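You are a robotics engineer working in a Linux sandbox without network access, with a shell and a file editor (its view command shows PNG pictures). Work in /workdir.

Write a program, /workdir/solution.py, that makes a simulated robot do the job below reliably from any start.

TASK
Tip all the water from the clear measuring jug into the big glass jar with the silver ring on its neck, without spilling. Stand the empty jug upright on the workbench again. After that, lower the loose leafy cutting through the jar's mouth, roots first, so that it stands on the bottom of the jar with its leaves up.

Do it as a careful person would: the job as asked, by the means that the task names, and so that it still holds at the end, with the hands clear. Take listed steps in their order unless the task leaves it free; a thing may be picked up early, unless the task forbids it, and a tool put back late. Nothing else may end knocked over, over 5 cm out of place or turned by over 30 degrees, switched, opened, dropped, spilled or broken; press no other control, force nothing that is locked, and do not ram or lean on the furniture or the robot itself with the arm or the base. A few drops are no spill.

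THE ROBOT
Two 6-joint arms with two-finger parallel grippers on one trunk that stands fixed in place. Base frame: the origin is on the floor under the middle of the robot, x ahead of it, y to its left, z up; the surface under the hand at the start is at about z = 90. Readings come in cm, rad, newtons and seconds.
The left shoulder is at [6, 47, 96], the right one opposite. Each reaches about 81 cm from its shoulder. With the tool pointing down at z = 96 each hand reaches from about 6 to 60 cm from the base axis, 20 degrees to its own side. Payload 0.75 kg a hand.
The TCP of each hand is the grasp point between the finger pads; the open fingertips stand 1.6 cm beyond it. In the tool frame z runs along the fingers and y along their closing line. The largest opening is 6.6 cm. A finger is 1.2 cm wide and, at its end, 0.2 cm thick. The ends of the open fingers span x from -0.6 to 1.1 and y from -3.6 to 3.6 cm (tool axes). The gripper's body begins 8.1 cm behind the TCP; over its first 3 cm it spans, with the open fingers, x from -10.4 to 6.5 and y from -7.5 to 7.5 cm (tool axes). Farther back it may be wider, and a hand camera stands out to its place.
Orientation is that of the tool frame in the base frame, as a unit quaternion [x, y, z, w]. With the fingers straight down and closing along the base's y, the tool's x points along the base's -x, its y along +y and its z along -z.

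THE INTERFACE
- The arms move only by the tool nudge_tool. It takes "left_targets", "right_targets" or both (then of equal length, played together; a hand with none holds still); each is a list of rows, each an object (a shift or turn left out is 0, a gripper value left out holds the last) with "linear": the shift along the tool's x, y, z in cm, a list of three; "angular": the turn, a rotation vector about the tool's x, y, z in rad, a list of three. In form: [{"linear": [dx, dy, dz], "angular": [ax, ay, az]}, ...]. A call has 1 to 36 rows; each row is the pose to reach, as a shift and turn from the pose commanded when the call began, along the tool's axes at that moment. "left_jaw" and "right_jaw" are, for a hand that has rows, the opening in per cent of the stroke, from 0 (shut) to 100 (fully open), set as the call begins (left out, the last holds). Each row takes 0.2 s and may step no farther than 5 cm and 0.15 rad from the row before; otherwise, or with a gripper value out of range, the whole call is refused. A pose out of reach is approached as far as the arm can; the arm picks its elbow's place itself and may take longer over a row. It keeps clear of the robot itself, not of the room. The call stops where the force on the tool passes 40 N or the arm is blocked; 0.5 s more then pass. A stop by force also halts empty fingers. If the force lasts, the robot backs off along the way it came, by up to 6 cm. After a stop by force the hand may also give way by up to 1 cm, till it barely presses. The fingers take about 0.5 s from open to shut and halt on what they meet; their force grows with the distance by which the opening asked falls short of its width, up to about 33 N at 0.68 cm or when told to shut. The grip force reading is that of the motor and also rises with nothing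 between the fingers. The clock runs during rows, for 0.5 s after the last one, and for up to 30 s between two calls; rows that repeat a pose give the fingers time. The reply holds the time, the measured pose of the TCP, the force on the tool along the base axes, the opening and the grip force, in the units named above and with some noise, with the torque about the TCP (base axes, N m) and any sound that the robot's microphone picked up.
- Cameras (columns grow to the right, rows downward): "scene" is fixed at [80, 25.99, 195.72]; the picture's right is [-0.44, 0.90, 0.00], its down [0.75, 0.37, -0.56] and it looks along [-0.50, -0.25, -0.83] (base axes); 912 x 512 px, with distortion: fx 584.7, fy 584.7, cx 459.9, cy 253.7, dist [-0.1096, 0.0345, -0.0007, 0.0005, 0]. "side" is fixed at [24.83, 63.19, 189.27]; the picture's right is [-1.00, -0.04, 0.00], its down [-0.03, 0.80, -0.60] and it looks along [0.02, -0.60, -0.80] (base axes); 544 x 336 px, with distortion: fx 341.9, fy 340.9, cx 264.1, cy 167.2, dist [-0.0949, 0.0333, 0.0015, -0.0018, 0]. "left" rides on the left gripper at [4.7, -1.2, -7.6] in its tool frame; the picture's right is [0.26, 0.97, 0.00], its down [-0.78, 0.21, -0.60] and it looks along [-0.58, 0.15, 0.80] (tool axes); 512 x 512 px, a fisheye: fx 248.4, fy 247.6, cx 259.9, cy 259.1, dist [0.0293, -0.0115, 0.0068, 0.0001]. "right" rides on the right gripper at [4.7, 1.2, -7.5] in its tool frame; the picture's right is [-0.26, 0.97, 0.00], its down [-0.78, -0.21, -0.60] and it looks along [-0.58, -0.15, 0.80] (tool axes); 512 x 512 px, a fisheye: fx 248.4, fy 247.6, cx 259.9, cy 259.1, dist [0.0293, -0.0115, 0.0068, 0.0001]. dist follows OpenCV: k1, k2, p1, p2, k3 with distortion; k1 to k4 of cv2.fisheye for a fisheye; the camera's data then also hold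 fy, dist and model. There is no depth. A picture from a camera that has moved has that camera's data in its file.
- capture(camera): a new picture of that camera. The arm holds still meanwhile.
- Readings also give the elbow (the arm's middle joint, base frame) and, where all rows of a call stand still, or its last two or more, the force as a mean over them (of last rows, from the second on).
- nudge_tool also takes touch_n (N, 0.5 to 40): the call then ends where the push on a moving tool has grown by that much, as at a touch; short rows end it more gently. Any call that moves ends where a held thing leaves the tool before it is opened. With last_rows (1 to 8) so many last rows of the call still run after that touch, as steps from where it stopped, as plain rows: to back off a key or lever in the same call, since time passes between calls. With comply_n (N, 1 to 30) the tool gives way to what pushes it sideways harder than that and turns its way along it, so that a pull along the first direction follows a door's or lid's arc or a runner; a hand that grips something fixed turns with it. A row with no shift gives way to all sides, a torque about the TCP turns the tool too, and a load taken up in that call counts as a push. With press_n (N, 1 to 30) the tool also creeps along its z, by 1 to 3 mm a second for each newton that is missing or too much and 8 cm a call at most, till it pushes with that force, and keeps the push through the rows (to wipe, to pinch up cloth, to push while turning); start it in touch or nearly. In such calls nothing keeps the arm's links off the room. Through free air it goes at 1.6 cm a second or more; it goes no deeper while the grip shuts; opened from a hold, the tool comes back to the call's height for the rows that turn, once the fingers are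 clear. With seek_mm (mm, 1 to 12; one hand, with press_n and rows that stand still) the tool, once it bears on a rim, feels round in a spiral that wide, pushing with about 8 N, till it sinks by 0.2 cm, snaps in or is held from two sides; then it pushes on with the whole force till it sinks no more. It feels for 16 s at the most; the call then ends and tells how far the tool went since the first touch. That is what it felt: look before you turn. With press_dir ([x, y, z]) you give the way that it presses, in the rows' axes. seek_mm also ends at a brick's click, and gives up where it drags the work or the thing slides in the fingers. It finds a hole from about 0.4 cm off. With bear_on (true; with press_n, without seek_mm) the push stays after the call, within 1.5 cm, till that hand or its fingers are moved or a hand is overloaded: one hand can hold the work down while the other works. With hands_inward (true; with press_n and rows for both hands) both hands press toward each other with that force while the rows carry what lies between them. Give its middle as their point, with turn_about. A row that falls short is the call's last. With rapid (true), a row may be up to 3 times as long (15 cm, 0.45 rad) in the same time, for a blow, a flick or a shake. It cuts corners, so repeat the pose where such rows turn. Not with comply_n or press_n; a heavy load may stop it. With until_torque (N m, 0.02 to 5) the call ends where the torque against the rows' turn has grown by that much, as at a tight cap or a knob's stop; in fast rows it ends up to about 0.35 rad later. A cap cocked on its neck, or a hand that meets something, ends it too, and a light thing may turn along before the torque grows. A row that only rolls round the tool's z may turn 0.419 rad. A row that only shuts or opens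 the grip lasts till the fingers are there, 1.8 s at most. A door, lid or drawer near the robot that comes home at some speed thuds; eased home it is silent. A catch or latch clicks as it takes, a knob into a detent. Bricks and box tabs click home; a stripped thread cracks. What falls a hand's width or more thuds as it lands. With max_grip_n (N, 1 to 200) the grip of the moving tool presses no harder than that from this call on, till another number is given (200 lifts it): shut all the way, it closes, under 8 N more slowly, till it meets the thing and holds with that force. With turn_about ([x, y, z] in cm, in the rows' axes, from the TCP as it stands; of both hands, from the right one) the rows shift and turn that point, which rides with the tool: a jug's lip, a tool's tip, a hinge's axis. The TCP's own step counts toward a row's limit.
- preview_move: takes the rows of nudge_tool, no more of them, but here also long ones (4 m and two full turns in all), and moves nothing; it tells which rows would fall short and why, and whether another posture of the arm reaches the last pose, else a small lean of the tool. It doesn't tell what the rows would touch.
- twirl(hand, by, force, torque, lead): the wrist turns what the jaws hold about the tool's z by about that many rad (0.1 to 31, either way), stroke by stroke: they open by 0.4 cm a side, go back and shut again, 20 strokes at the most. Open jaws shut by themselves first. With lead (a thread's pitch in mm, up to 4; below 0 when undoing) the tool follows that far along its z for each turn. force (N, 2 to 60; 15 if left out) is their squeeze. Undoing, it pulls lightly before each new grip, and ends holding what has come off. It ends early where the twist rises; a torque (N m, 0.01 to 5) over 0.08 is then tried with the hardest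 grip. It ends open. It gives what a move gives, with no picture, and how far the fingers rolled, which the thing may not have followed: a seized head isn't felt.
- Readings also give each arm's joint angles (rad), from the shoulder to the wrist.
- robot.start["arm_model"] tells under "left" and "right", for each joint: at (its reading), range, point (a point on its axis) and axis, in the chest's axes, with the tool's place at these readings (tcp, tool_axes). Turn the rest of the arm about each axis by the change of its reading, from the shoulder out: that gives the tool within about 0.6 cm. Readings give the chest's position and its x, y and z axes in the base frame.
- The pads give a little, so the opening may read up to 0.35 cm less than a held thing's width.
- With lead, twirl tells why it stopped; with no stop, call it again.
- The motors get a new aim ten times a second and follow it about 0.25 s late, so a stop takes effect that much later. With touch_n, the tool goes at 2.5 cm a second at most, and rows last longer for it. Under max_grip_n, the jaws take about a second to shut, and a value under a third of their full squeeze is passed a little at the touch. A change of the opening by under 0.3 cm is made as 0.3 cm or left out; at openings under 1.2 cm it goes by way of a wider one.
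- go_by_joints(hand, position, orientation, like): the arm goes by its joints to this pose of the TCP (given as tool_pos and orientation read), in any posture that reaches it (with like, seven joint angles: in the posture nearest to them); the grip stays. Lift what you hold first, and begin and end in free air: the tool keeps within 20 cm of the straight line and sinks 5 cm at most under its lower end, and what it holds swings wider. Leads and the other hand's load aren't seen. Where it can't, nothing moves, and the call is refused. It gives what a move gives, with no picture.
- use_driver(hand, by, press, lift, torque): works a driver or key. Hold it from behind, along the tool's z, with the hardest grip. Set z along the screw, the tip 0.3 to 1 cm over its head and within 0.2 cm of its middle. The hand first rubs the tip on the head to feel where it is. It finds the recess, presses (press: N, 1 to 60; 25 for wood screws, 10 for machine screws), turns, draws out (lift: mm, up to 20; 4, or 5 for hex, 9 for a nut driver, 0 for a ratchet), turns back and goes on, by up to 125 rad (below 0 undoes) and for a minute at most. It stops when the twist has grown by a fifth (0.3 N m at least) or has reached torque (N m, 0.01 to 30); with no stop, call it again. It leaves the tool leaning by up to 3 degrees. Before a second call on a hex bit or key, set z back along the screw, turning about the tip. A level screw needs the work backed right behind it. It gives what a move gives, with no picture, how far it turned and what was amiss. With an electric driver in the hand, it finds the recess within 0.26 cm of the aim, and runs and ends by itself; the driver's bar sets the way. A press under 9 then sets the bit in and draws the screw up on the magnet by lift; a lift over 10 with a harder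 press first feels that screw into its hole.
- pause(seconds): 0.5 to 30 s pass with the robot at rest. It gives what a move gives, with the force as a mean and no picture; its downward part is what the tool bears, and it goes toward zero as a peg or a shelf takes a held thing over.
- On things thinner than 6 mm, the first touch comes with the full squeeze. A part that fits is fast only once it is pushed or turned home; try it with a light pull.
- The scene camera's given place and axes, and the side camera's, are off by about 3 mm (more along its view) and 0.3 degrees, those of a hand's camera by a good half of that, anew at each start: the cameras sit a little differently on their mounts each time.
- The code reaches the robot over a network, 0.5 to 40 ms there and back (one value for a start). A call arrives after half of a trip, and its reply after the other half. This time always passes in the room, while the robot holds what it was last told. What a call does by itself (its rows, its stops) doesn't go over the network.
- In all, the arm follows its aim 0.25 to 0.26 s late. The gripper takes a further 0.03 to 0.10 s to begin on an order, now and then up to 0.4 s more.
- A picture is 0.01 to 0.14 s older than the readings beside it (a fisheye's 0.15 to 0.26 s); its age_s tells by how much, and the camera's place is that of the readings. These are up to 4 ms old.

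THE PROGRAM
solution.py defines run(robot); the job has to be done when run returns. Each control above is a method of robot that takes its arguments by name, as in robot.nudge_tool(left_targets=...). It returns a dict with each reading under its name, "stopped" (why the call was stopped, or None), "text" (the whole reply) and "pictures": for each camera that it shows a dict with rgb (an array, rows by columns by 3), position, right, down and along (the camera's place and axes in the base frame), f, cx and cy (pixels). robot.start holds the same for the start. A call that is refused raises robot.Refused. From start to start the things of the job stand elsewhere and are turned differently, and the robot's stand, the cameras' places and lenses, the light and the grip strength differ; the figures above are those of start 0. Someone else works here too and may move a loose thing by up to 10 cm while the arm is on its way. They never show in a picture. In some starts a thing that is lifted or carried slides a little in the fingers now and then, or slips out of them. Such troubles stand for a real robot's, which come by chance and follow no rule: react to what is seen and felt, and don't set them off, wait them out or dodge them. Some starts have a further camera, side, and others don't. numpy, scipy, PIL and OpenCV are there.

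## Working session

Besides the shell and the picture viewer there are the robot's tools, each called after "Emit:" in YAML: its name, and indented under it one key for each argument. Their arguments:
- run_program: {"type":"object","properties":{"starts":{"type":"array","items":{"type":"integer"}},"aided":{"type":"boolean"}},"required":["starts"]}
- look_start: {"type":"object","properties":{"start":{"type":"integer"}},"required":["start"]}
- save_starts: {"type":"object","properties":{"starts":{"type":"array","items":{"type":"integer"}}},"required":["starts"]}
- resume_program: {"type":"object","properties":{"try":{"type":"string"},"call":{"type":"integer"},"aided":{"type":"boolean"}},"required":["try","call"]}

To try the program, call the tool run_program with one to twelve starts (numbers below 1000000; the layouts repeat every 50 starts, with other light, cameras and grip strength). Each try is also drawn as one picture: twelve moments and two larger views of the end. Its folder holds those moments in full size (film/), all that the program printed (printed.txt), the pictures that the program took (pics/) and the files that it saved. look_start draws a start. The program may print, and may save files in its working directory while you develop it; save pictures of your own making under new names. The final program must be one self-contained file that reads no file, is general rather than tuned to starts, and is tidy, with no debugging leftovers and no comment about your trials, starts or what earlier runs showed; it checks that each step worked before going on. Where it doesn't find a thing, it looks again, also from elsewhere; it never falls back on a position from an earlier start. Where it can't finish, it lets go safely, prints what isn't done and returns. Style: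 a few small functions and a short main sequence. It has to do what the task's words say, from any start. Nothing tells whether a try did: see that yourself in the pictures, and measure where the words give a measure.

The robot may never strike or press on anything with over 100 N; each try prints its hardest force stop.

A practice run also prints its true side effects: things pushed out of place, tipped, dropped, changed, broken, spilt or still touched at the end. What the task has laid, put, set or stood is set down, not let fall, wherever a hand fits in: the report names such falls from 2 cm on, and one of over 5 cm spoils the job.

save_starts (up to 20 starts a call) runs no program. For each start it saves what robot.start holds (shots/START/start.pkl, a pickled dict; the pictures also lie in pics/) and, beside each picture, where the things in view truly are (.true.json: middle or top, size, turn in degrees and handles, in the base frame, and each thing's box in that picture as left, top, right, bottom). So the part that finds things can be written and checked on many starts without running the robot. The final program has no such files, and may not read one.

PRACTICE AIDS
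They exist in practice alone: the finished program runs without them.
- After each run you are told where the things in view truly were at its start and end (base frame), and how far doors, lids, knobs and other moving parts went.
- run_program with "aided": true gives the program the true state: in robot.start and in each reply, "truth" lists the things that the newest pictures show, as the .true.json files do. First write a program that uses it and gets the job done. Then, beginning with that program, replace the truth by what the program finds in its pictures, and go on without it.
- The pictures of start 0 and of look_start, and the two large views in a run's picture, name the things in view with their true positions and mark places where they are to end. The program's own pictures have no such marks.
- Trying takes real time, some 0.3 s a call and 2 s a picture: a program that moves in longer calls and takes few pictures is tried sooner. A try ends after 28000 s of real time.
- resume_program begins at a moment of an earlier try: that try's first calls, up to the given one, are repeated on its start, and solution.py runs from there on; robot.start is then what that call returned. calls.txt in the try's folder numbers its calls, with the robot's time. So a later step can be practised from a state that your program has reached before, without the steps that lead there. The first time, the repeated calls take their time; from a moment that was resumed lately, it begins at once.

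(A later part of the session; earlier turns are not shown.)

Emit:
run_program:
  starts: [18]
  aided: true

```text
start 18: the program ran to its end; ended at 185 s after 148 calls; force stops 14, the hardest at 46 N; side effects: none; picture: runs/007_start18/film.png
truly, at the start (base frame, cm): measuring jug middle [42.4, 29.6, 97.2], turned 80.0 degrees; big mason jar middle [31.1, 5.2, 98.7], turned 48.0 degrees; workbench top top [58.5, -18.0, 90.0], turned -90.0 degrees; pothos cutting middle [35.0, -17.5, 103.9], turned -119.0 degrees; mason jar top [31.1, 5.2, 90.4], turned 48.0 degrees; bottle opener middle [35.5, 60.4, 90.6], turned -146.0 degrees; key ring middle [38.7, 62.5, 90.3], turned to -0.5 degrees (shut -5.0, open 150.0); pliers middle [51.4, -44.1, 90.8], turned -90.0 degrees; case clip middle [47.8, 62.1, 91.3], turned to -0.0 degrees (shut 0.0, open 90.0); 4 mm heat-shrink tube middle [50.8, 57.6, 90.7], turned -90.0 degrees; 4 mm heat-shrink tube middle [51.1, 63.0, 90.7], turned -90.0 degrees; 4 mm heat-shrink tube middle [50.9, 64.3, 90.7], turned -90.0 degrees; 4 mm heat-shrink tube middle [50.7, 65.2, 90.7], turned -90.0 degrees; kitchen scale tare button middle [53.9, 31.5, 91.9], slid to -0.0 (shut 0.0, open 0.2); 4 mm heat-shrink tube middle [51.2, 64.8, 90.7], turned -90.0 degrees; 4 mm heat-shrink tube middle [50.7, 65.6, 90.7], turned -90.0 degrees
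truly, at the end (base frame, cm): measuring jug middle [47.6, 26.2, 97.2], turned 8.0 degrees; big mason jar middle [31.1, 5.2, 98.7], turned 48.0 degrees; workbench top top [58.5, -18.0, 90.0], turned -90.0 degrees; pothos cutting middle [35.0, -17.5, 103.9], turned -119.0 degrees; mason jar top [31.1, 5.2, 90.4], turned 48.0 degrees; jar ring middle [31.1, 5.2, 106.6], turned 48.0 degrees; kitchen scale tare button middle [53.9, 31.5, 91.9], slid to -0.0 (shut 0.0, open 0.2); 9 mm heat-shrink tube middle [54.0, 26.8, 90.4], turned -84.0 degrees; 9 mm heat-shrink tube middle [54.7, 25.0, 90.4], turned -93.0 degrees; pack C yellow plug middle [60.0, 16.8, 101.0], turned 5.0 degrees; pliers middle [51.4, -44.1, 90.8], turned -90.0 degrees; pack checker middle [56.6, 19.9, 91.3], turned -93.0 degrees; red battery lead middle [59.8, 12.6, 100.0]; black battery lead middle [60.3, 12.5, 100.3]; pack C white balance plug middle [61.0, 14.8, 97.8], turned 0.0 degrees; balance lead middle [61.0, 12.3, 97.9]
truly, parts that move: key ring turns from -5 (shut) to 150 (open) degrees: -0.5 at the start, -0.5 to -0.5 on the way, -0.5 at the end; case clip turns from 0 (shut) to 90 (open) degrees: -0 at the start, -0 to -0 on the way, -0 at the end; kitchen scale tare button slides from 0 (shut) to 2 (open) mm: -0 at the start, -0 to -0 on the way, -0 at the end; second drone motor turns from 0 (shut) to 360 (open) degrees: -0 at the start, -0 to -0 on the way, -0 at the end
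imit at 40 N (the readings are from after the stop); the commanded pose is now the measured one']
 miss [-0.43 -0.96 -7.81  8.96 -6.02 -1.81]
127 at jug/left:0.36*0.9 bias [ -2.61   1.    -4.26  -0.78 -25.18  -6.82] w 4.49 truth ([46.6, 27.6, 97.3], 9.0, 0, 90.0)
   call 128 nudge_tool ['stops so far: 14, the hardest at 46 N']
129 shut jug/left:0.38*1.0 bias [ -2.61   1.    -4.26  -0.78 -25.18  -6.82] w 0.0 truth ([46.4, 26.7, 97.2], -7.0, 0, 90.0)
     tool in jug vs plan [ 0.32  0.42 -8.71  3.35 -9.7  -9.64] lag [ 0.12  0.06 -0.31]
   call 130 nudge_tool ['stops so far: 14, the hardest at 46 N']
131 up jug/left:0.34*1.0 bias [ -2.61   1.    -4.26  -0.78 -25.18  -6.82] w 0.0 truth ([46.4, 26.5, 97.3], 0.0, 1, 89.9)
     tool in jug vs plan [  0.36   0.39  -8.61  -0.25 -14.5   -8.92] lag [ 0.11 -0.42 -1.46]
   call 132 nudge_tool ['stops so far: 14, the hardest at 46 N']
133 tilted jug/left:0.15*1.0 bias [ -2.61   1.    -4.26  -0.78 -25.18  -6.82] w 0.0 truth ([47.6, 26.2, 97.2], 8.0, 0, 90.0)
     tool in jug vs plan [  0.36   0.39  -8.61  -0.25 -14.5   -8.92] lag [ 0.07 -0.11 -0.1 ]
136 tilted jug/scene:0.55*1.0 jug/side:0.39*0.9 jug/left:0.09*1.0 bias [ -2.9    0.68  -4.53   0.01 -23.32 -12.61] w 0.0 truth ([47.6, 26.2, 97.2], 8.0, 0, 90.0)
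   call 137 pause ['stops so far: 14, the hardest at 46 N']
138 waited jug/left:0.09*1.0 bias [ -2.9    0.68  -4.53   0.01 -23.32 -12.61] w 0.0 truth ([47.6, 26.2, 97.2], 8.0, 0, 90.0)
     tool in jug vs plan [  0.45   0.42  -8.53  -0.55 -16.37  -3.1 ] lag [ 0.07 -0.11 -0.1 ]
   call 139 nudge_tool ['stops so far: 14, the hardest at 46 N']
140 back jug/left:0.41*1.0 bias [ -2.9    0.68  -4.53   0.01 -23.32 -12.61] w 0.0 truth ([47.6, 26.2, 97.2], 8.0, 0, 90.0)
     tool in jug vs plan [  0.49   0.4   -8.33  -4.43 -16.12  -3.08] lag [-0.18  0.14  0.6 ]
   call 141 nudge_tool ['stops so far: 14, the hardest at 46 N']
   call 142 nudge_tool ['stops so far: 14, the hardest at 46 N']
   call 143 nudge_tool ['stops so far: 14, the hardest at 46 N']
144 down jug/left:0.34*0.9 bias [ -2.9    0.68  -4.53   0.01 -23.32 -12.61] w 0.0 truth ([47.6, 26.2, 97.2], 8.0, 0, 90.0)
     tool in jug vs plan [ 0.55  0.44 -8.06 -9.1  -9.43 -4.94] lag [-0.1   0.    0.02]
   call 145 nudge_tool ['stops so far: 14, the hardest at 46 N']
   call 146 nudge_tool ['stops so far: 14, the hardest at 46 N']
148 left jug/scene:0.83*1.0 jug/left:0.24*1.0 bias [ -2.9    0.68  -4.53   0.01 -23.32 -12.61] w 4.0 truth ([47.6, 26.2, 97.2], 8.0, 0, 90.0)
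```

```bash
cd /workdir; ls -la . src dev runs; wc -l src/*.py
```

```text
.:
total 76
drwxr-xr-x  8 agent agent  4096 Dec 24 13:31 .
drwxr-xr-x 22 root  root   4096 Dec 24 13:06 ..
-rw-r--r--  1 agent agent   839 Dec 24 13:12 crop.py
drwxr-xr-x  2 agent agent  4096 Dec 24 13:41 dev
drwxr-xr-x  2 agent agent  4096 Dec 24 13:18 pics
drwxr-xr-x  7 agent agent  4096 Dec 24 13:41 runs
drwxr-xr-x 32 agent agent  4096 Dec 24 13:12 shots
-rw-r--r--  1 agent agent 30569 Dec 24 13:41 solution.py
drwxr-xr-x  2 agent agent  4096 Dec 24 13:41 src
drwxr-xr-x  3 agent agent  4096 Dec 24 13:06 start0
-rw-r--r--  1 agent agent   673 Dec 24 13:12 tab.py

dev:
total 106572
drwxr-xr-x 2 agent agent     4096 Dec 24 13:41 .
drwxr-xr-x 8 agent agent     4096 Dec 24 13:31 ..
-rw-r--r-- 1 agent agent     3987 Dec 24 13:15 base.py
-rw-r--r-- 1 agent agent 48335787 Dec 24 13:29 cutviews.pkl
-rw-r--r-- 1 agent agent     1258 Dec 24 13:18 data.py
-rw-r--r-- 1 agent agent     1453 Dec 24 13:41 dbg.py
-rw-r--r-- 1 agent agent     1113 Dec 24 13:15 e1.py
-rw-r--r-- 1 agent agent      732 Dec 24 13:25 e2.py
-rw-r--r-- 1 agent agent     2021 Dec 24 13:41 e3.py
-rw-r--r-- 1 agent agent     3577 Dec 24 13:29 fitcut.py
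-rw-r--r-- 1 agent agent     2768 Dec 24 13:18 fitjug.py
-rw-r--r-- 1 agent agent 58832448 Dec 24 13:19 jugviews.pkl
-rw-r--r-- 1 agent agent     1460 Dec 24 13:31 lib.py
-rw-r--r-- 1 agent agent     1310 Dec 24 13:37 p1.py
-rw-r--r-- 1 agent agent      240 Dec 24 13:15 t1.py
-rw-r--r-- 1 agent agent      434 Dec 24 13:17 t2.py
-rw-r--r-- 1 agent agent      591 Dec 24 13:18 t3.py
-rw-r--r-- 1 agent agent     1215 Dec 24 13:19 t4.py
-rw-r--r-- 1 agent agent     1417 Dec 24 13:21 t5.py
-rw-r--r-- 1 agent agent      730 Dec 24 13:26 t6.py
-rw-r--r-- 1 agent agent      840 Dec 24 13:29 t7.py
-rw-r--r-- 1 agent agent      512 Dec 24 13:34 v1.py
-rw-r--r-- 1 agent agent     1494 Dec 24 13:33 v2.py
-rw-r--r-- 1 agent agent  1870976 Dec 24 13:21 vox.npy

runs:
total 28
drwxr-xr-x 7 agent agent 4096 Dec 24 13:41 .
drwxr-xr-x 8 agent agent 4096 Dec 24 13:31 ..
drwxr-xr-x 4 agent agent 4096 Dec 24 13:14 003_start0
drwxr-xr-x 4 agent agent 4096 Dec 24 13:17 004_start13
drwxr-xr-x 4 agent agent 4096 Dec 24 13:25 005_start4
drwxr-xr-x 4 agent agent 4096 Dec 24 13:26 006_start4
drwxr-xr-x 4 agent agent 4096 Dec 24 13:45 007_start18

src:
total 44
drwxr-xr-x 2 agent agent 4096 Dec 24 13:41 .
drwxr-xr-x 8 agent agent 4096 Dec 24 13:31 ..
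-rw-r--r-- 1 agent agent 2260 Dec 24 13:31 a_geometry.py
-rw-r--r-- 1 agent agent 4011 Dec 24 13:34 b_things.py
-rw-r--r-- 1 agent agent 9349 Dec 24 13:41 c_vision.py
-rw-r--r-- 1 agent agent 3449 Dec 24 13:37 d_kinematics.py
-rw-r--r-- 1 agent agent 3814 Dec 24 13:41 e_arm.py
-rw-r--r-- 1 agent agent 2587 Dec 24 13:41 f_scene.py
-rw-r--r-- 1 agent agent 1625 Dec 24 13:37 g_pourplan.py
   83 src/a_geometry.py
   76 src/b_things.py
  178 src/c_vision.py
   67 src/d_kinematics.py
   81 src/e_arm.py
   61 src/f_scene.py
   32 src/g_pourplan.py
  578 total
```

```bash
cd /workdir; cat src/a_geometry.py src/b_things.py src/c_vision.py
```

```text
"""Pour the jug into the jar, stand the jug down again, then stand the cutting in the jar.

Things are found by fitting line models to the pictures. Grasps and paths are chosen with a
model of the arm. Units are cm and rad; a pose is a 4 x 4 matrix in the base frame.
"""
from itertools import product

import cv2
import numpy as np
from numpy.linalg import inv, norm
from scipy import ndimage
from scipy.interpolate import CubicSpline
from scipy.optimize import least_squares
from scipy.spatial.transform import Rotation

DEG = np.pi / 180
BENCH = 90.0


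class Trouble(Exception):
    """A step could not be done."""


# ---------------------------------------------------------------- poses

def shift(x=0.0, y=0.0, z=0.0):
    offset = np.stack(np.broadcast_arrays(x, y, z), -1)
    pose = np.tile(np.eye(4), offset.shape[:-1] + (1, 1))
    pose[..., :3, 3] = offset
    return pose


def turn(axis, angle):
    i, j = {"x": (1, 2), "y": (2, 0), "z": (0, 1)}[axis]
    pose = np.tile(np.eye(4), np.shape(angle) + (1, 1))
    pose[..., i, i] = pose[..., j, j] = np.cos(angle)
    pose[..., j, i] = np.sin(angle)
    pose[..., i, j] = -np.sin(angle)
    return pose


def from_vector(vector):
    """The pose for a shift and a rotation vector."""
    vector = np.asarray(vector, float)
    pose = shift(*vector[..., :3].T)
    pose[..., :3, :3] = Rotation.from_rotvec(vector[..., 3:]).as_matrix()
    return pose


def to_vector(pose):
    return np.concatenate([pose[..., :3, 3], Rotation.from_matrix(pose[..., :3, :3]).as_rotvec()], -1)


def place(pose, points):
    """Points (n x 3) moved by one pose or by each of several."""
    return points @ np.swapaxes(pose[..., :3, :3], -1, -2) + pose[..., None, :3, 3]


def wrap(angle):
    return (angle + np.pi) % (2 * np.pi) - np.pi


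def heading(pose):
    return np.arctan2(pose[1, 0], pose[0, 0])


def lean(pose):
    return np.arccos(np.clip(pose[2, 2], -1, 1))


def standing(x, y, yaw=0.0):
    return shift(x, y, BENCH) @ turn("z", yaw)


def line(start, end, count):
    """Poses evenly spaced from start to end."""
    return start @ from_vector(np.linspace(0, 1, count)[:, None] * to_vector(inv(start) @ end))


def grid(*axes):
    return [a.ravel() for a in np.meshgrid(*axes, indexing="ij")]


# ---------------------------------------------------------------- the things

def curve(knots, spacing):
    knots = np.array(knots, float)
    run = np.r_[0, np.cumsum(norm(np.diff(knots, axis=0), axis=1))]
    return CubicSpline(run, knots, bc_type="natural")(np.linspace(0, run[-1], int(run[-1] / spacing) + 1))


def circle(radius, z, count, span=np.pi):
    angle = np.linspace(-span, span, count, endpoint=False) + span / count
    radius = radius(abs(angle)) if callable(radius) else radius
    return np.c_[radius * np.cos(angle), radius * np.sin(angle), np.full(count, z)]


def blob(centre, radius):
    """A round patch, as three short wide lines that cross."""
    return [(centre + np.outer([-0.15, 0.15], radius * axis), radius) for axis in np.eye(3)]


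class Lines:
    """Lines, each (points, half width), that stand out in one channel by about `contrast`."""

    def __init__(self, channel, contrast, *lines):
        self.channel, self.contrast = channel, contrast
        self.points = np.vstack([points for points, _ in lines])
        steps = np.vstack([np.gradient(points, axis=0) for points, _ in lines])
        self.ahead = self.points + 0.2 * steps / norm(steps, axis=1)[:, None]
        self.radius = np.concatenate([np.full(len(points), radius) for points, radius in lines])


class Thing:
    """`lines` give its pose, `core` its place at any yaw, `patches` confirm it, `balls` are its bulk."""

    def __init__(self, name, lines, core, patches, balls, yaws):
        self.name, self.lines, self.core, self.patches, self.yaws = name, lines, core, patches, yaws
        self.balls = np.vstack([np.c_[np.atleast_2d(p), np.full(len(np.atleast_2d(p)), r)] for p, r in balls])


def rim_radius(angle):
    """The jug's rim, by the angle from its handle; the spout lies opposite."""
    return np.interp(angle / DEG, [120, 135, 147, 155, 162, 168, 174, 180],
                     [5.86, 5.9, 6.01, 6.25, 6.57, 6.9, 7.05, 7.08])


JUG_HEIGHT, JAR_HEIGHT, JAR_FLOOR = 14.45, 17.4, 0.4
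LIP = np.array([-7.05, 0.0, JUG_HEIGHT])
HANDLE = curve([[6.6, 0, 13.5], [7.6, 0, 13.45], [8.7, 0, 13.2]], 0.3)
STEMS = [
    [[0.19, 0.52, 2.5], [0.64, 0.39, 7], [0.8, 0.02, 12], [0.37, -0.25, 17], [-0.08, -0.56, 21], [-0.31, -0.73, 23.5]],
    [[0.87, 0.12, 2.5], [0.87, 0.14, 7.3], [0.31, 0.38, 11.9], [-0.68, -0.54, 16.35], [-2.07, -1.42, 19.15],
     [-4.13, -3.1, 23.1]],
    [[-0.59, 0, 2.5], [-0.52, 0.03, 7], [-0.8, -0.39, 12], [-1.76, -1.13, 16], [-3.08, -1.64, 18.2],
     [-4.5, -2, 19.26], [-8, -2.5, 20.2], [-12.2, -3.14, 21.2]]]
LEAVES = np.array([[0.1, -0.7, 25.3], [-5.8, -5.3, 25.3]])
ALL_YAWS = np.arange(0, 360, 6) * DEG

JUG = Thing("jug",
            Lines("grey", 0.06, (circle(rim_radius, JUG_HEIGHT, 90), 0.1), (HANDLE, 1.0)),
            Lines("grey", 0.06, (circle(5.9, JUG_HEIGHT, 36), 0.1)),
            Lines("grey", 0.1, (HANDLE, 1.0), *blob([0, 0, 1.5], 5.0)),
            [(circle(3.8, 12.6, 10), 2.3), (circle(3.2, 7.5, 8), 2.4), (circle(2.8, 2.0, 8), 2.2),
             ([-6, 0, 13.6], 1.2), (curve([[8, 0, 13], [9.5, 0, 11], [9.4, 0, 4]], 2.2), 1.3)], ALL_YAWS)
JAR = Thing("jar",
            Lines("grey", 0.3, (circle(3.97, JAR_HEIGHT, 48), 0.36)),
            Lines("grey", 0.3, (circle(3.97, JAR_HEIGHT, 24), 0.36)),
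            Lines("green", 0.03, *blob([0, 0, 1.5], 5.0)),
            [(circle(3.3, 16.3, 12), 1.2), (circle(2.5, 12.5, 8), 2.5), ([[0, 0, 8], [0, 0, 4]], 5.0)], [0.0])
CUTTING = Thing("cutting",
                Lines("green", 0.05, *[(curve(stem, 0.6), 0.2) for stem in STEMS]),
                Lines("green", 0.05, (curve([[0.2, 0.2, 4], [0.1, 0, 13]], 0.7), 0.8), *blob([0, 0, 2], 3.0)),
                Lines("green", 0.08, *blob([0, 0, 2], 3.0), *blob(LEAVES[0], 1.8), *blob(LEAVES[1], 2.8)),
                [([0, 0, 2], 3.0), (curve([[0, 0, 6], [0.2, 0, 13], [-0.1, -0.5, 22]], 2.5), 1.2),
                 (curve(STEMS[1][3:], 2), 0.6), (curve(STEMS[2][3:], 1.8), 0.6),
                 (LEAVES[0], 2.0), (LEAVES[1], 2.9)], ALL_YAWS)


# ---------------------------------------------------------------- seeing

class Frame:
    """A pose that a fit may correct: parent, pivot, a correction within `doubt`, then offset."""

    def __init__(self, pivot, doubt, parent=None, offset=np.eye(4)):
        self.pivot, self.doubt, self.parent, self.offset = pivot, np.array(doubt), parent, offset
        self.error = np.zeros(6)

    def chain(self):
        return [self] + (self.parent.chain() if self.parent else [])

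    def pose(self, errors=None):
        error = errors[self] if errors else self.error
        own = self.pivot @ from_vector(error * self.doubt) @ self.offset
        return self.parent.pose(errors) @ own if self.parent else own


def camera_pose(picture):
    axes = Rotation.from_matrix(np.array([picture[k] for k in ("right", "down", "along")], float).T)
    return from_vector(np.r_[picture["position"], axes.as_rotvec()])


class View:
    """A picture and its camera's frame; `balls` are the robot's parts, which hide what lies behind them."""

    def __init__(self, picture, frame, balls):
        self.frame, self.size = frame, np.array(picture["rgb"].shape[1::-1])
        self.focal = np.array([picture["f"], picture.get("fy", picture["f"])])
        self.centre = np.array([picture["cx"], picture["cy"]])
        self.dist = np.r_[picture.get("dist", []), np.zeros(5)]
        self.fisheye = picture.get("model") == "fisheye"
        balls = place_balls(inv(frame.pose()), balls)
        self.balls = balls[norm(balls[:, :3], axis=1) > balls[:, 3] + 0.5]
        rgb = cv2.GaussianBlur(picture["rgb"].astype(np.float32), (0, 0), 0.8 if self.fisheye else 0.65)
        grey = rgb.mean(2)
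        green = (rgb[..., 1] - (rgb[..., 0] + rgb[..., 2]) / 2) / (cv2.blur(grey, (7, 7)) + 25)
        self.maps = {"grey": np.log(grey + 15), "green": green}

    def pixels(self, points):
        """The pixels of points given in the camera's frame."""
        k, x, y, z = self.dist, points[..., 0], points[..., 1], points[..., 2]
        if self.fisheye:
            off = np.hypot(x, y) + 1e-9
            angle = np.arctan2(off, z)
            scale = angle * np.polyval([k[3], k[2], k[1], k[0], 1], angle ** 2) / off
            u, v = x * scale, y * scale
        else:
            x, y = x / z, y / z
            r2 = x * x + y * y
            scale = np.polyval([k[4], k[1], k[0], 1], r2)
            u = x * scale + 2 * k[2] * x * y + k[3] * (r2 + 2 * x * x)
            v = y * scale + 2 * k[3] * x * y + k[2] * (r2 + 2 * y * y)
        return np.stack([u, v], -1) * self.focal + self.centre

    def sees(self, points):
        """Which points, given in the camera's frame, lie in the picture and are not hidden."""
        pixel, distance = self.pixels(points), norm(points, axis=-1)
        inside = np.all((pixel > 4) & (pixel < self.size - 5), -1) & (points[:, 2] > 0.45 * distance)
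        along = points / distance[:, None] @ self.balls[:, :3].T
        hit = np.sum(self.balls[:, :3] ** 2, 1) - along ** 2 < (0.85 * self.balls[:, 3]) ** 2
        return inside & ~np.any(hit & (along > 0) & (along < distance[:, None]), 1)

    def trace(self, lines, local):
        """Pixels, normals and half widths of lines at poses given in the camera's frame."""
        points = place(local, lines.points)
        pixel = self.pixels(points)
        step = self.pixels(place(local, lines.ahead)) - pixel
        normal = step[..., ::-1] * [1, -1] / (norm(step, axis=-1, keepdims=True) + 1e-9)
        return pixel, normal, lines.radius * self.focal[0] / norm(points, axis=-1)

    def ridge(self, lines, pixel, normal, width):
        """How a band of that half width stands out from both its sides; 1 is a plain line."""
        def at(offset):
            where = (pixel + normal * offset[..., None]).astype(np.float32)
            return cv2.remap(self.maps[lines.channel], where, None, cv2.INTER_LINEAR, borderValue=9)
        middle = np.minimum((at(0.6 * width) + at(-0.6 * width) + at(0 * width)) / 3, 9)
        flank = 1.15 * width + 1.7
        return (middle - np.maximum(at(flank), at(-flank))) / lines.contrast

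    def support(self, lines, poses):
        """For each pose, the share of the lines that the picture bears out."""
        parts = np.array_split(inv(self.frame.pose()) @ poses, len(poses) // 3000 + 1)
        return np.concatenate([np.clip(self.ridge(lines, *self.trace(lines, p)), -0.4, 1).mean(1) for p in parts])


def likeness(thing, view, poses):
    return 0.7 * view.support(thing.lines, poses) + 0.3 * view.support(thing.patches, poses)


def candidates(thing, view, count=6):
    """The likeliest poses in one picture of a thing that stands on the bench."""
    xs, ys = np.arange(16, 70, 0.3), np.arange(-60, 60, 0.3)
    score = view.support(thing.core, standing(*grid(xs, ys))).reshape(len(xs), len(ys))
    peaks = np.argwhere(score == ndimage.maximum_filter(score, 9))
    near = np.arange(-0.9, 1, 0.225)
    for i, j in peaks[np.argsort(-score[tuple(peaks.T)])[:count]]:
        poses = standing(*grid(xs[i] + near, ys[j] + near, thing.yaws))
        yield poses[likeness(thing, view, poses).argmax()]


class Sight:
    """One thing in one view, with the marks where the picture has its lines."""

    def __init__(self, view, thing, frame):
        self.view, self.lines, self.frame = view, thing.lines, frame
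        self.marks, self.support, self.shown = None, 0.0, 0.0

    def local(self, errors=None):
        return inv(self.view.frame.pose(errors)) @ self.frame.pose(errors)

    def slopes(self, frames, normal):
        """The lines' pixels, and how far they move along `normal` with each error of the frames."""
        steps = 1e-3 * np.eye(6 * len(frames) + 1)[:, 1:]
        errors = {frame: frame.error + steps[:, 6 * i:6 * i + 6] for i, frame in enumerate(frames)}
        pixel = self.view.pixels(place(self.local(errors), self.lines.points))
        return pixel[0], np.sum((pixel[1:] - pixel[0]) * normal, -1).T / 1e-3

    def match(self, frames, spread):
        """Look across the lines for the best match that errors of covariance `spread` allow."""
        pixel, normal, width = self.view.trace(self.lines, self.local())
        shown = self.view.sees(place(self.local(), self.lines.points))
        self.marks, self.support, self.shown = None, 0.0, shown.mean()
        if shown.sum() < 10:
            return
        sway, size, _ = np.linalg.svd(self.slopes(frames, normal)[1] @ np.linalg.cholesky(spread) * shown[:, None], False)
        sway = sway[:, :6] * size[:6]
        reach = int(min(3 * norm(sway, axis=1).max(), 70)) + 4
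        across = np.arange(-2 * reach, 2 * reach + 1) / 2
        profile = self.view.ridge(self.lines, pixel + across[:, None, None] * normal, normal, width)
        best = best_sway(np.clip(profile[:, shown], 0, 1), sway[shown])
        near = np.where(abs(across[:, None] - sway @ best) <= 1.5 + width / 4, profile, -1)
        weight = np.clip(near.max(0), 0, 1) * shown
        self.support = weight.sum() / shown.sum()
        if self.support > 0.3:
            self.marks = pixel + across[near.argmax(0), None] * normal, normal, weight / (1 + width / 4)

    def equations(self, frames):
        """Weighted rows and right-hand sides that pull the lines onto their marks."""
        marks, normal, weight = self.marks
        pixel, slopes = self.slopes(frames, normal)
        miss = np.sum((marks - pixel) * normal, -1)
        weight = weight / np.sqrt(1 + np.minimum(miss * weight, 4 * np.median(abs(miss)) + 3) ** 2)
        return slopes * weight[:, None], miss * weight


def best_sway(profile, sway):
    """The mix of sways that lays the lines on the highest ridges of their profiles, coarse to fine."""
    rng, middle, each = np.random.default_rng(0), len(profile) // 2, np.arange(len(sway))
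    mean, root = np.zeros(sway.shape[1]), 1.2 * np.eye(sway.shape[1])
    for _ in range(7):
        slack = max(0.25 * np.mean(norm(sway @ root, axis=1)), 0.5)
        wide = ndimage.gaussian_filter1d(ndimage.maximum_filter1d(profile, int(2 * slack) | 1, 0), slack, 0)
        tried = mean + rng.standard_normal((2500, len(mean))) @ root.T
        index = np.clip(np.rint(2 * tried @ sway.T).astype(int) + middle, 0, 2 * middle)
        score = wide[index, each].mean(1) - 0.003 * np.sum(tried ** 2, 1)
        top = tried[np.argsort(-score)[:50]]
        mean, root = top[:12].mean(0), np.linalg.cholesky(np.cov(top.T) + 1e-9 * np.eye(len(mean)))
    return top[0]


def fit(sights):
    """Correct the frames of cameras and things together, till the things' lines lie on the pictures."""
    frames = list(dict.fromkeys(f for s in sights for f in s.view.frame.chain() + s.frame.chain()))

    def system(chosen):
        parts = [sight.equations(frames) for sight in chosen if sight.marks]
        rows = np.vstack([np.eye(6 * len(frames))] + [rows for rows, _ in parts])
        sides = np.concatenate([-frame.error for frame in frames] + [sides for _, sides in parts])
        return rows.T @ rows, rows.T @ sides

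    for scale, sight in product((1, 0.4, 0.12), sights):
        sight.match(frames, scale ** 2 * inv(system([s for s in sights if s is not sight])[0]))
        for _ in range(3):
            for frame, step in zip(frames, np.linalg.solve(*system(sights)).reshape(-1, 6)):
                frame.error = frame.error + step
```

```bash
cd /workdir; cat src/d_kinematics.py src/e_arm.py src/f_scene.py src/g_pourplan.py; cat dev/dbg.py dev/e3.py dev/lib.py
```

```text
# ---------------------------------------------------------------- the arm's model

SHOULDER = {"left": np.array([6.0, 47.0, 96.0]), "right": np.array([6.0, -47.0, 96.0])}
JOINT_SIGN = {"left": np.array([-1, 1, 1, -1, 1, -1]), "right": np.ones(6)}
LOWEST = np.array([-3.05, -1.81, 0.035, -3.05, -1.83, -3.05])
HIGHEST = np.array([3.05, 1.22, 3.1, 3.05, 2.2, 3.05])
UPPER_ARM, FOREARM, HAND = np.array([5.96, 0.0, 30.0]), 30.0, 19.97
LEVEL = turn("y", np.pi / 2)
STROKE = 6.6


def links(side, joints):
    """The poses of elbow, wrist and tool."""
    q = np.moveaxis(joints, -1, 0)
    elbow = shift(*SHOULDER[side]) @ turn("z", q[0]) @ turn("y", q[1]) @ shift(*UPPER_ARM) @ turn("y", q[2] - np.pi / 2)
    wrist = elbow @ shift(FOREARM) @ turn("x", q[3]) @ turn("y", q[4])
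    return elbow, wrist, wrist @ turn("x", q[5]) @ shift(HAND) @ LEVEL


def solve(side, path, bend):
    """Joints along tool paths (..., n, 4, 4) with the wrist bent one way (+1 or -1), and the reach to spare."""
    wrist = path[..., :3, 3] - HAND * path[..., :3, 2] - SHOULDER[side]
    upper, offset = norm(UPPER_ARM), np.arctan2(UPPER_ARM[0], UPPER_ARM[2])
    out, distance = norm(wrist[..., :2], axis=-1), norm(wrist, axis=-1)
    fold = np.arccos(np.clip((distance ** 2 - upper ** 2 - FOREARM ** 2) / (2 * upper * FOREARM), -1, 1))
    swing = np.arctan2(wrist[..., 1], wrist[..., 0])
    tip = np.arctan2(out, wrist[..., 2]) - np.arctan2(FOREARM * np.sin(fold), upper + FOREARM * np.cos(fold)) - offset
    rest = turn("y", np.pi / 2 - tip - fold - offset) @ turn("z", -swing) @ path @ inv(LEVEL)
    twist = np.unwrap(np.arctan2(bend * rest[..., 1, 0], -bend * rest[..., 2, 0]))
    roll = np.unwrap(np.arctan2(bend * rest[..., 0, 1], bend * rest[..., 0, 2]))
    flex = bend * np.arccos(np.clip(rest[..., 0, 0], -1, 1))
    return np.stack([swing, tip, fold + offset, twist, flex, roll], -1), upper + FOREARM - distance


def ease_of(joints, spare):
    """How well the arm can follow paths: 1 with ease, 0 just about, less not at all."""
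    stops = np.minimum(joints - LOWEST, HIGHEST - joints).min(-1)
    return np.min([(stops - 0.08) / 0.25, (spare - 0.8) / 3, (abs(joints[..., 4]) - 0.15) / 0.3], 0).min(-1)


def gripper_balls(opening):
    y = opening / 2
    fingers = [(x, s * (y + out), z, r) for s in (-1, 1) for x, out, z, r in
               [(0, 0.2, 1.0, 0.6), (0, 0.6, -0.3, 1.0), (0, 1.1, -2, 1.6), (1.3, 1.4, -4.3, 1.6), (-1.3, 1.4, -4.3, 1.6)]]
    rail = [(0, y, -8.3, 2.5) for y in (-6, -3, 0, 3, 6)]
    cameras = [(5, 0, -7.8, 2.0), (-5, 0, -12, 2.0), (-8.5, 0, -11.5, 3.2)]
    return np.array(fingers + rail + cameras + [(-1, 0, -12, 3.0), (0, 0, -16, 3.5), (0, 0, -20, 3.6)])


def place_balls(pose, balls):
    centres = place(pose, balls[:, :3])
    return np.concatenate([centres, np.broadcast_to(balls[:, 3:], centres.shape[:-1] + (1,))], -1)


def arm_balls(side, joints, tool_balls):
    elbow, _, tool = links(side, joints)
    forearm = np.array([(x, 0, 0, 3.6) for x in range(0, 30, 5)])
    return np.concatenate([place_balls(elbow, forearm), place_balls(tool, tool_balls)], -2)


def gap(balls, others):
    """The least distance between balls (..., n, 4) and others (m, 4)."""
    squares = (np.sum(balls[..., :3] ** 2, -1)[..., None] + np.sum(others[:, :3] ** 2, -1)
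               - 2 * balls[..., :3] @ others[:, :3].T)
    return np.min(np.sqrt(np.maximum(squares, 0)) - balls[..., 3:] - others[:, 3], axis=(-1, -2))


# ---------------------------------------------------------------- moving

FAST, CAREFUL, SLOW = (3.5, 0.12), (1.6, 0.06), (0.6, 0.03)


def timed(path, pace):
    """Rows along a path that start and end gently; `pace` is the most cm and rad in a row."""
    steps = to_vector(inv(path[:-1]) @ path[1:])
    cost = np.maximum(norm(steps[:, :3], axis=1) / pace[0], norm(steps[:, 3:], axis=1) / pace[1])
    spent = np.r_[0, np.cumsum(cost + 1e-6)]
    count = int(spent[-1]) + 3
    speed = np.minimum(np.minimum(np.arange(count) + 1, count - np.arange(count)), 3)
    index = np.interp(spent[-1] * np.cumsum(speed) / speed.sum(), spent, np.arange(len(path)))
    first = np.minimum(index.astype(int), len(steps) - 1)
    return path[first] @ from_vector(steps[first] * (index - first)[:, None])


class Arm:
    """One arm. `bias` leads from the tool's reading to its true pose, `hold` from there to what it holds."""

    def __init__(self, robot, side):
        self.robot, self.side = robot, side
        self.note(robot.start)
        self.command, self.bias = self.reading, np.eye(4)
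        self.mount = inv(self.reading) @ camera_pose(robot.start["pictures"][side])
        self.home, self.held, self.hold = self.joints, None, None

    def note(self, reply):
        rotation = Rotation.from_quat(reply[self.side + "_orientation"]).as_rotvec()
        self.reading = from_vector(np.r_[reply[self.side + "_tool_pos"], rotation])
        self.joints = np.delete(reply[self.side + "_joint angles"], 2) * JOINT_SIGN[self.side]
        self.opening = reply[self.side + "_grip_width"]

    @property
    def pose(self):
        return self.reading @ self.bias

    def balls(self):
        return arm_balls(self.side, self.joints, place_balls(self.bias, gripper_balls(self.opening)))

    def send(self, poses, **options):
        """One call through commanded poses; gives why it stopped early, or None."""
        rows = [{"linear": v[:3].tolist(), "angular": v[3:].tolist()} for v in to_vector(inv(self.command) @ poses)]
        reply = self.robot.nudge_tool(**{self.side + "_targets": rows}, **options)
        self.note(reply)
        self.command = self.reading if reply["stopped"] else poses[-1]
        return reply["stopped"]

    def follow(self, path, pace=CAREFUL, **options):
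        """Take the true tool through poses, keeping the lead that the command has on the reading."""
        path = np.reshape(path, (-1, 4, 4)) @ inv(self.bias)
        path[:, :3, 3] += self.command[:3, 3] - self.reading[:3, 3]
        path[:, :3, :3] = self.command[:3, :3] @ self.reading[:3, :3].T @ path[:, :3, :3]
        rows = timed(np.concatenate([[self.command], path]), pace)
        for part in np.array_split(rows, (len(rows) - 1) // min(36, int(2.8 / pace[1])) + 1):
            stopped = self.send(part, **options)
            if stopped:
                return stopped
        return None

    def settle(self, target, within=0.15):
        for _ in range(4):
            miss = to_vector(inv(self.pose) @ target)
            if norm(miss[:3]) < within and norm(miss[3:]) < 4 * within * DEG:
                break
            self.follow(target, SLOW)

    def swing(self, joints):
        """Go by the joints, straight to these angles."""
        goal = links(self.side, joints)[2]
        reply = self.robot.go_by_joints(
            hand=self.side, position=goal[:3, 3].tolist(), orientation=Rotation.from_matrix(goal[:3, :3]).as_quat().tolist(),
            like=np.insert(joints * JOINT_SIGN[self.side], 2, 0).tolist())
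        self.note(reply)
        self.command = self.reading if reply["stopped"] else goal
        return reply["stopped"]

    def jaws(self, opening, force=200):
        self.send(np.array([self.command] * 5), max_grip_n=force, **{self.side + "_jaw": 100 * opening / STROKE})


# ---------------------------------------------------------------- what is where

FIXED_DOUBT = [0.25] * 3 + [0.2 * DEG] * 3
HAND_DOUBT = [0.5] * 3 + [3 * DEG] * 3
MOUNT_DOUBT = [0.05] * 3 + [0.1 * DEG] * 3
STANDING_DOUBT = [0.8, 0.8, 0.1, 0.2 * DEG, 0.2 * DEG, 5 * DEG]
HOLD_DOUBT = [0.3, 0.15, 0.3] + [3 * DEG] * 3


class Scene:
    """The two arms and where the things are believed to be."""

    def __init__(self, robot):
        self.robot = robot
        self.arms = {side: Arm(robot, side) for side in SHOULDER}
        self.fixed = [name for name in robot.start["pictures"] if name not in SHOULDER]
        self.places = {}

    def where(self, thing):
        holder = self.holder(thing)
        return holder.pose @ holder.hold if holder else self.places[thing]

    def holder(self, thing):
        return next((arm for arm in self.arms.values() if arm.held is thing), None)

    def capture(self, cameras):
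        return {name: self.robot.capture(camera=name)["pictures"][name] for name in cameras}

    def views(self, pictures):
        """Views of the pictures, and the frames of the hands that carry cameras or things."""
        balls = np.vstack([arm.balls() for arm in self.arms.values()])
        hands, views = {side: Frame(arm.pose, HAND_DOUBT) for side, arm in self.arms.items()}, {}
        for name, picture in pictures.items():
            if name in hands:
                frame = Frame(self.arms[name].mount, MOUNT_DOUBT, hands[name])
            else:
                frame = Frame(camera_pose(picture), FIXED_DOUBT)
            views[name] = View(picture, frame, balls)
        return views, hands

    def measure(self, pictures, things):
        """Fit the things to the pictures and keep the result; gives their sights by thing and camera."""
        views, hands = self.views(pictures)
        frames = {}
        for thing in things:
            arm = self.holder(thing)
            frames[thing] = (Frame(np.eye(4), HOLD_DOUBT, hands[arm.side], arm.hold) if arm
                             else Frame(self.places[thing], STANDING_DOUBT))
        sights = {(thing, name): Sight(view, thing, frames[thing]) for thing in things for name, view in views.items()}
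        fit(list(sights.values()))
        for side, arm in self.arms.items():
            arm.bias = inv(arm.reading) @ hands[side].pose()
        for thing, frame in frames.items():
            arm = self.holder(thing)
            if arm:
                arm.hold = inv(arm.pose) @ frame.pose()
            else:
                self.places[thing] = frame.pose()
        return sights


# ---------------------------------------------------------------- planning the pour

WALL_SLOPE, RIM_GRIP = 4.5 * DEG, 1.8
READY_TILT, EMPTY_TILT = 42 * DEG, 102 * DEG


def rim_grasp(angle, slant, flip):
    """The tool in the jug's frame, astride the wall at `angle` from the handle, slanted along the rim."""
    astride = turn("z", angle) @ shift(5.8, 0, JUG_HEIGHT) @ turn("y", np.pi + WALL_SLOPE) @ shift(z=RIM_GRIP)
    return astride @ turn("x", slant) @ turn("z", flip * np.pi / 2)


def pouring(jar, bearing, tilt):
    """The jug tipped by `tilt` with its lip over the jar's mouth and its body toward `bearing`."""
    back = np.interp(tilt / DEG, [10, 42, 50], [9.0, 2.0, 0.9])
    above = np.interp(tilt / DEG, [10, 42, 55, 70], [3.0, 3.2, 2.3, 1.7])
    return (standing(*jar[:2, 3], bearing) @ shift(back, 0, JAR_HEIGHT + above)
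            @ turn("y", -tilt) @ shift(*-LIP))


def carrying(jug, jar, bearing, way):
    """The jug's way from the bench round the jar to where tipping begins; `way` adds whole turns."""
    end = pouring(jar, bearing, np.array(10 * DEG))
    polar = [complex(*(pose[:2, 3] - jar[:2, 3])) for pose in (jug, end)]
    share = np.linspace(0, 1, 13)
    spot = polar[0] * (polar[1] / polar[0]) ** share
    yaw = heading(jug) + share * (wrap(bearing - heading(jug)) + 2 * np.pi * way)
    height = jug[2, 3] + 4 + (end[2, 3] - jug[2, 3] - 4) * share
    across = shift(jar[0, 3] + spot.real, jar[1, 3] + spot.imag, height) @ turn("z", yaw) @ turn("y", -10 * DEG * share)
    return np.concatenate([[jug], across, pouring(jar, bearing, np.linspace(10 * DEG, READY_TILT, 5)[1:])])




# ---- debugging harness
import pickle, time
np.set_printoptions(precision=2, suppress=True, linewidth=200)
NAMES = {JUG: 'measuring jug', JAR: 'big mason jar', CUTTING: 'pothos cutting'}
OFF = {JUG: (-1.5, 0, 0), JAR: (0, 0, 0), CUTTING: (4.5, 2, 0)}
def tpose(T, th):
    t = T[NAMES[th]]
    return standing(t['centre'][0], t['centre'][1], 0 if th is JAR else t['yaw'] * DEG) @ shift(*OFF[th])
def vec(p): v = to_vector(p); return np.r_[v[:3], v[3:] / DEG]
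class Spy:
    def __init__(s, robot):
        s.r = robot; s.start = robot.start; s.Refused = robot.Refused; s.T = {}; s.n = 0; s.t = 0; s.last = robot.start; s.see(robot.start)
    def see(s, r):
        for t in r.get('truth', []): s.T[t['name']] = t
        s.t = r.get('t', s.t)
        if 't' in r: s.last = r
    def tell(s, th):
        t = s.T.get(NAMES[th]); return t and (t['centre'], t['yaw'], t['tilt'], t['foot_top_z'][0])
    def __getattr__(s, k):
        def f(**a):
            s.n += 1; r = getattr(s.r, k)(**a); s.see(r)
            if r.get('stopped'): print('   call', s.n, k, 'STOPPED', r['stopped'])
            extra = [l for l in r['text'].split('\n') if not l.startswith(('left_', 'right_', 't:', 'chest', 'left joints allow', 'right joints allow', 'taken'))]
            if extra: print('   call', s.n, k, extra)
            return r
        return f
def sup(sights): return ' '.join(f'{t.name}/{c}:{s.support:.2f}*{s.shown:.1f}' for (t, c), s in sights.items())
def run(robot):
    robot=Spy(robot); sc=Scene(robot); L=sc.arms['left']
    for th in NAMES: sc.places[th]=tpose(robot.T,th)
    def look(tag,cams=('scene','left')):
        s=sc.measure(sc.capture(cams),[JUG]); print(robot.n,tag,sup(s),'bias',vec(L.bias),'w',L.opening,'truth',robot.tell(JUG))
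    for a,l in ((45,40),(90,0),(40,55),(55,20)):
        jug=sc.places[JUG]; best=None
        for sg,flip,bend in product((1,-1),(1,-1),(1,-1)):
            g=rim_grasp(sg*a*DEG,sg*l*DEG,flip)
            tilt=np.concatenate([[jug],shift(z=5)@jug@shift(z=10)@turn('y',-np.linspace(0,48*DEG,6))@shift(z=-10)])
            path=np.concatenate([[jug@g@shift(z=-9)],tilt@g]); J,sp=solve('left',path,bend)
            e=min(ease_of(J,sp),gap(arm_balls('left',J,gripper_balls(3)),place_balls(sc.places[JAR],JAR.balls)).min()/2)
            if best is None or e>best[0]: best=(e,g,tilt,J,sg,flip)
        e,g,tilt,J,sg,flip=best; print('GRASP',a,l,sg,flip,e)
        up=J[0].copy(); up[1]-=.45; mid=L.joints.copy(); mid[1]-=.3
        L.swing(mid); L.swing(up); L.swing(J[0]); L.jaws(4.5)
        look('pre')
        L.follow(sc.places[JUG]@g@shift(z=-5)); look('pre2')
        jug=sc.places[JUG]
        L.follow(jug@g); print(' miss',vec(inv(jug@g)@L.pose)); L.settle(jug@g); print(' miss',vec(inv(jug@g)@L.pose)); look('at',('left',))
        L.jaws(0); L.held,L.hold=JUG,inv(L.pose)@sc.places[JUG]
        def slip(tag): look(tag,('left',)); print('     tool in jug vs plan',vec(inv(g)@inv(L.hold)),'lag',L.command[:3,3]-L.reading[:3,3])
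        slip('shut'); down=L.pose
        L.follow(tilt[1]@g); slip('up')
        L.follow(tilt[2:]@g); slip('tilted'); look('tilted',('scene','side','left'))
        robot.pause(seconds=5); slip('waited')
        L.follow(tilt[:0:-1]@g); slip('back')
        L.follow(shift(z=1)@jug@inv(L.hold)); L.settle(shift(z=1)@jug@inv(L.hold)); L.follow(shift(z=-.3)@jug@inv(L.hold),SLOW); slip('down')
        sc.places[JUG]=jug; L.held=None; L.jaws(4); L.follow(L.pose@shift(z=-9)); look('left')
import glob as _g
for _f in sorted(_g.glob('/workdir/src/[a-z]_*.py')): exec(compile(open(_f).read(),_f,'exec'))
import pickle, json, time, sys
def truth(s):
    T={}
    for f in _g.glob(f'/workdir/shots/{s}/pics/*.true.json'):
        for t in json.load(open(f))['things']: T[t['name']]=t
    return T
def start(s): return pickle.load(open(f'/workdir/shots/{s}/start.pkl','rb'))
NAMES={JUG:'measuring jug',JAR:'big mason jar',CUTTING:'pothos cutting'}
OFF={JUG:(-1.5,0,0),JAR:(0,0,0),CUTTING:(4.5,2,0)}
def tpose(T,th):
    t=T[NAMES[th]]; return standing(t['centre'][0],t['centre'][1],0 if th is JAR else t['yaw']*DEG)@shift(*OFF[th])
def sheet(ims,n,name='a'):
    ims=list(ims)
    while len(ims)%n: ims.append(ims[0]*0)
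    cv2.imwrite('/workdir/pics/'+name+'.png',np.vstack([np.hstack(ims[i:i+n]) for i in range(0,len(ims),n)]))
def zoom(view,rgb,P,S=400,pad=14,gain=1.3,dots=True):
    uv=view.pixels(place(inv(view.pose),P)); lo,hi=uv.min(0),uv.max(0); c=(lo+hi)/2; h=(hi-lo).max()/2+pad; k=S/(2*h)
    M=np.array([[k,0,-(c[0]-h)*k],[0,k,-(c[1]-h)*k]])
    o=np.clip(cv2.warpAffine(np.ascontiguousarray(rgb[...,::-1]),M,(S,S),flags=cv2.INTER_CUBIC)*float(gain),0,255).astype(np.uint8)
    if dots:
        for p,v in zip((uv-(c-h))*k,view.sees(place(inv(view.pose),P))): cv2.circle(o,(int(round(p[0]*16)),int(round(p[1]*16))),16,(0,0,255) if v else (255,0,0),-1,cv2.LINE_AA,4)
    return o
np.set_printoptions(precision=2,suppress=True,linewidth=170)
```

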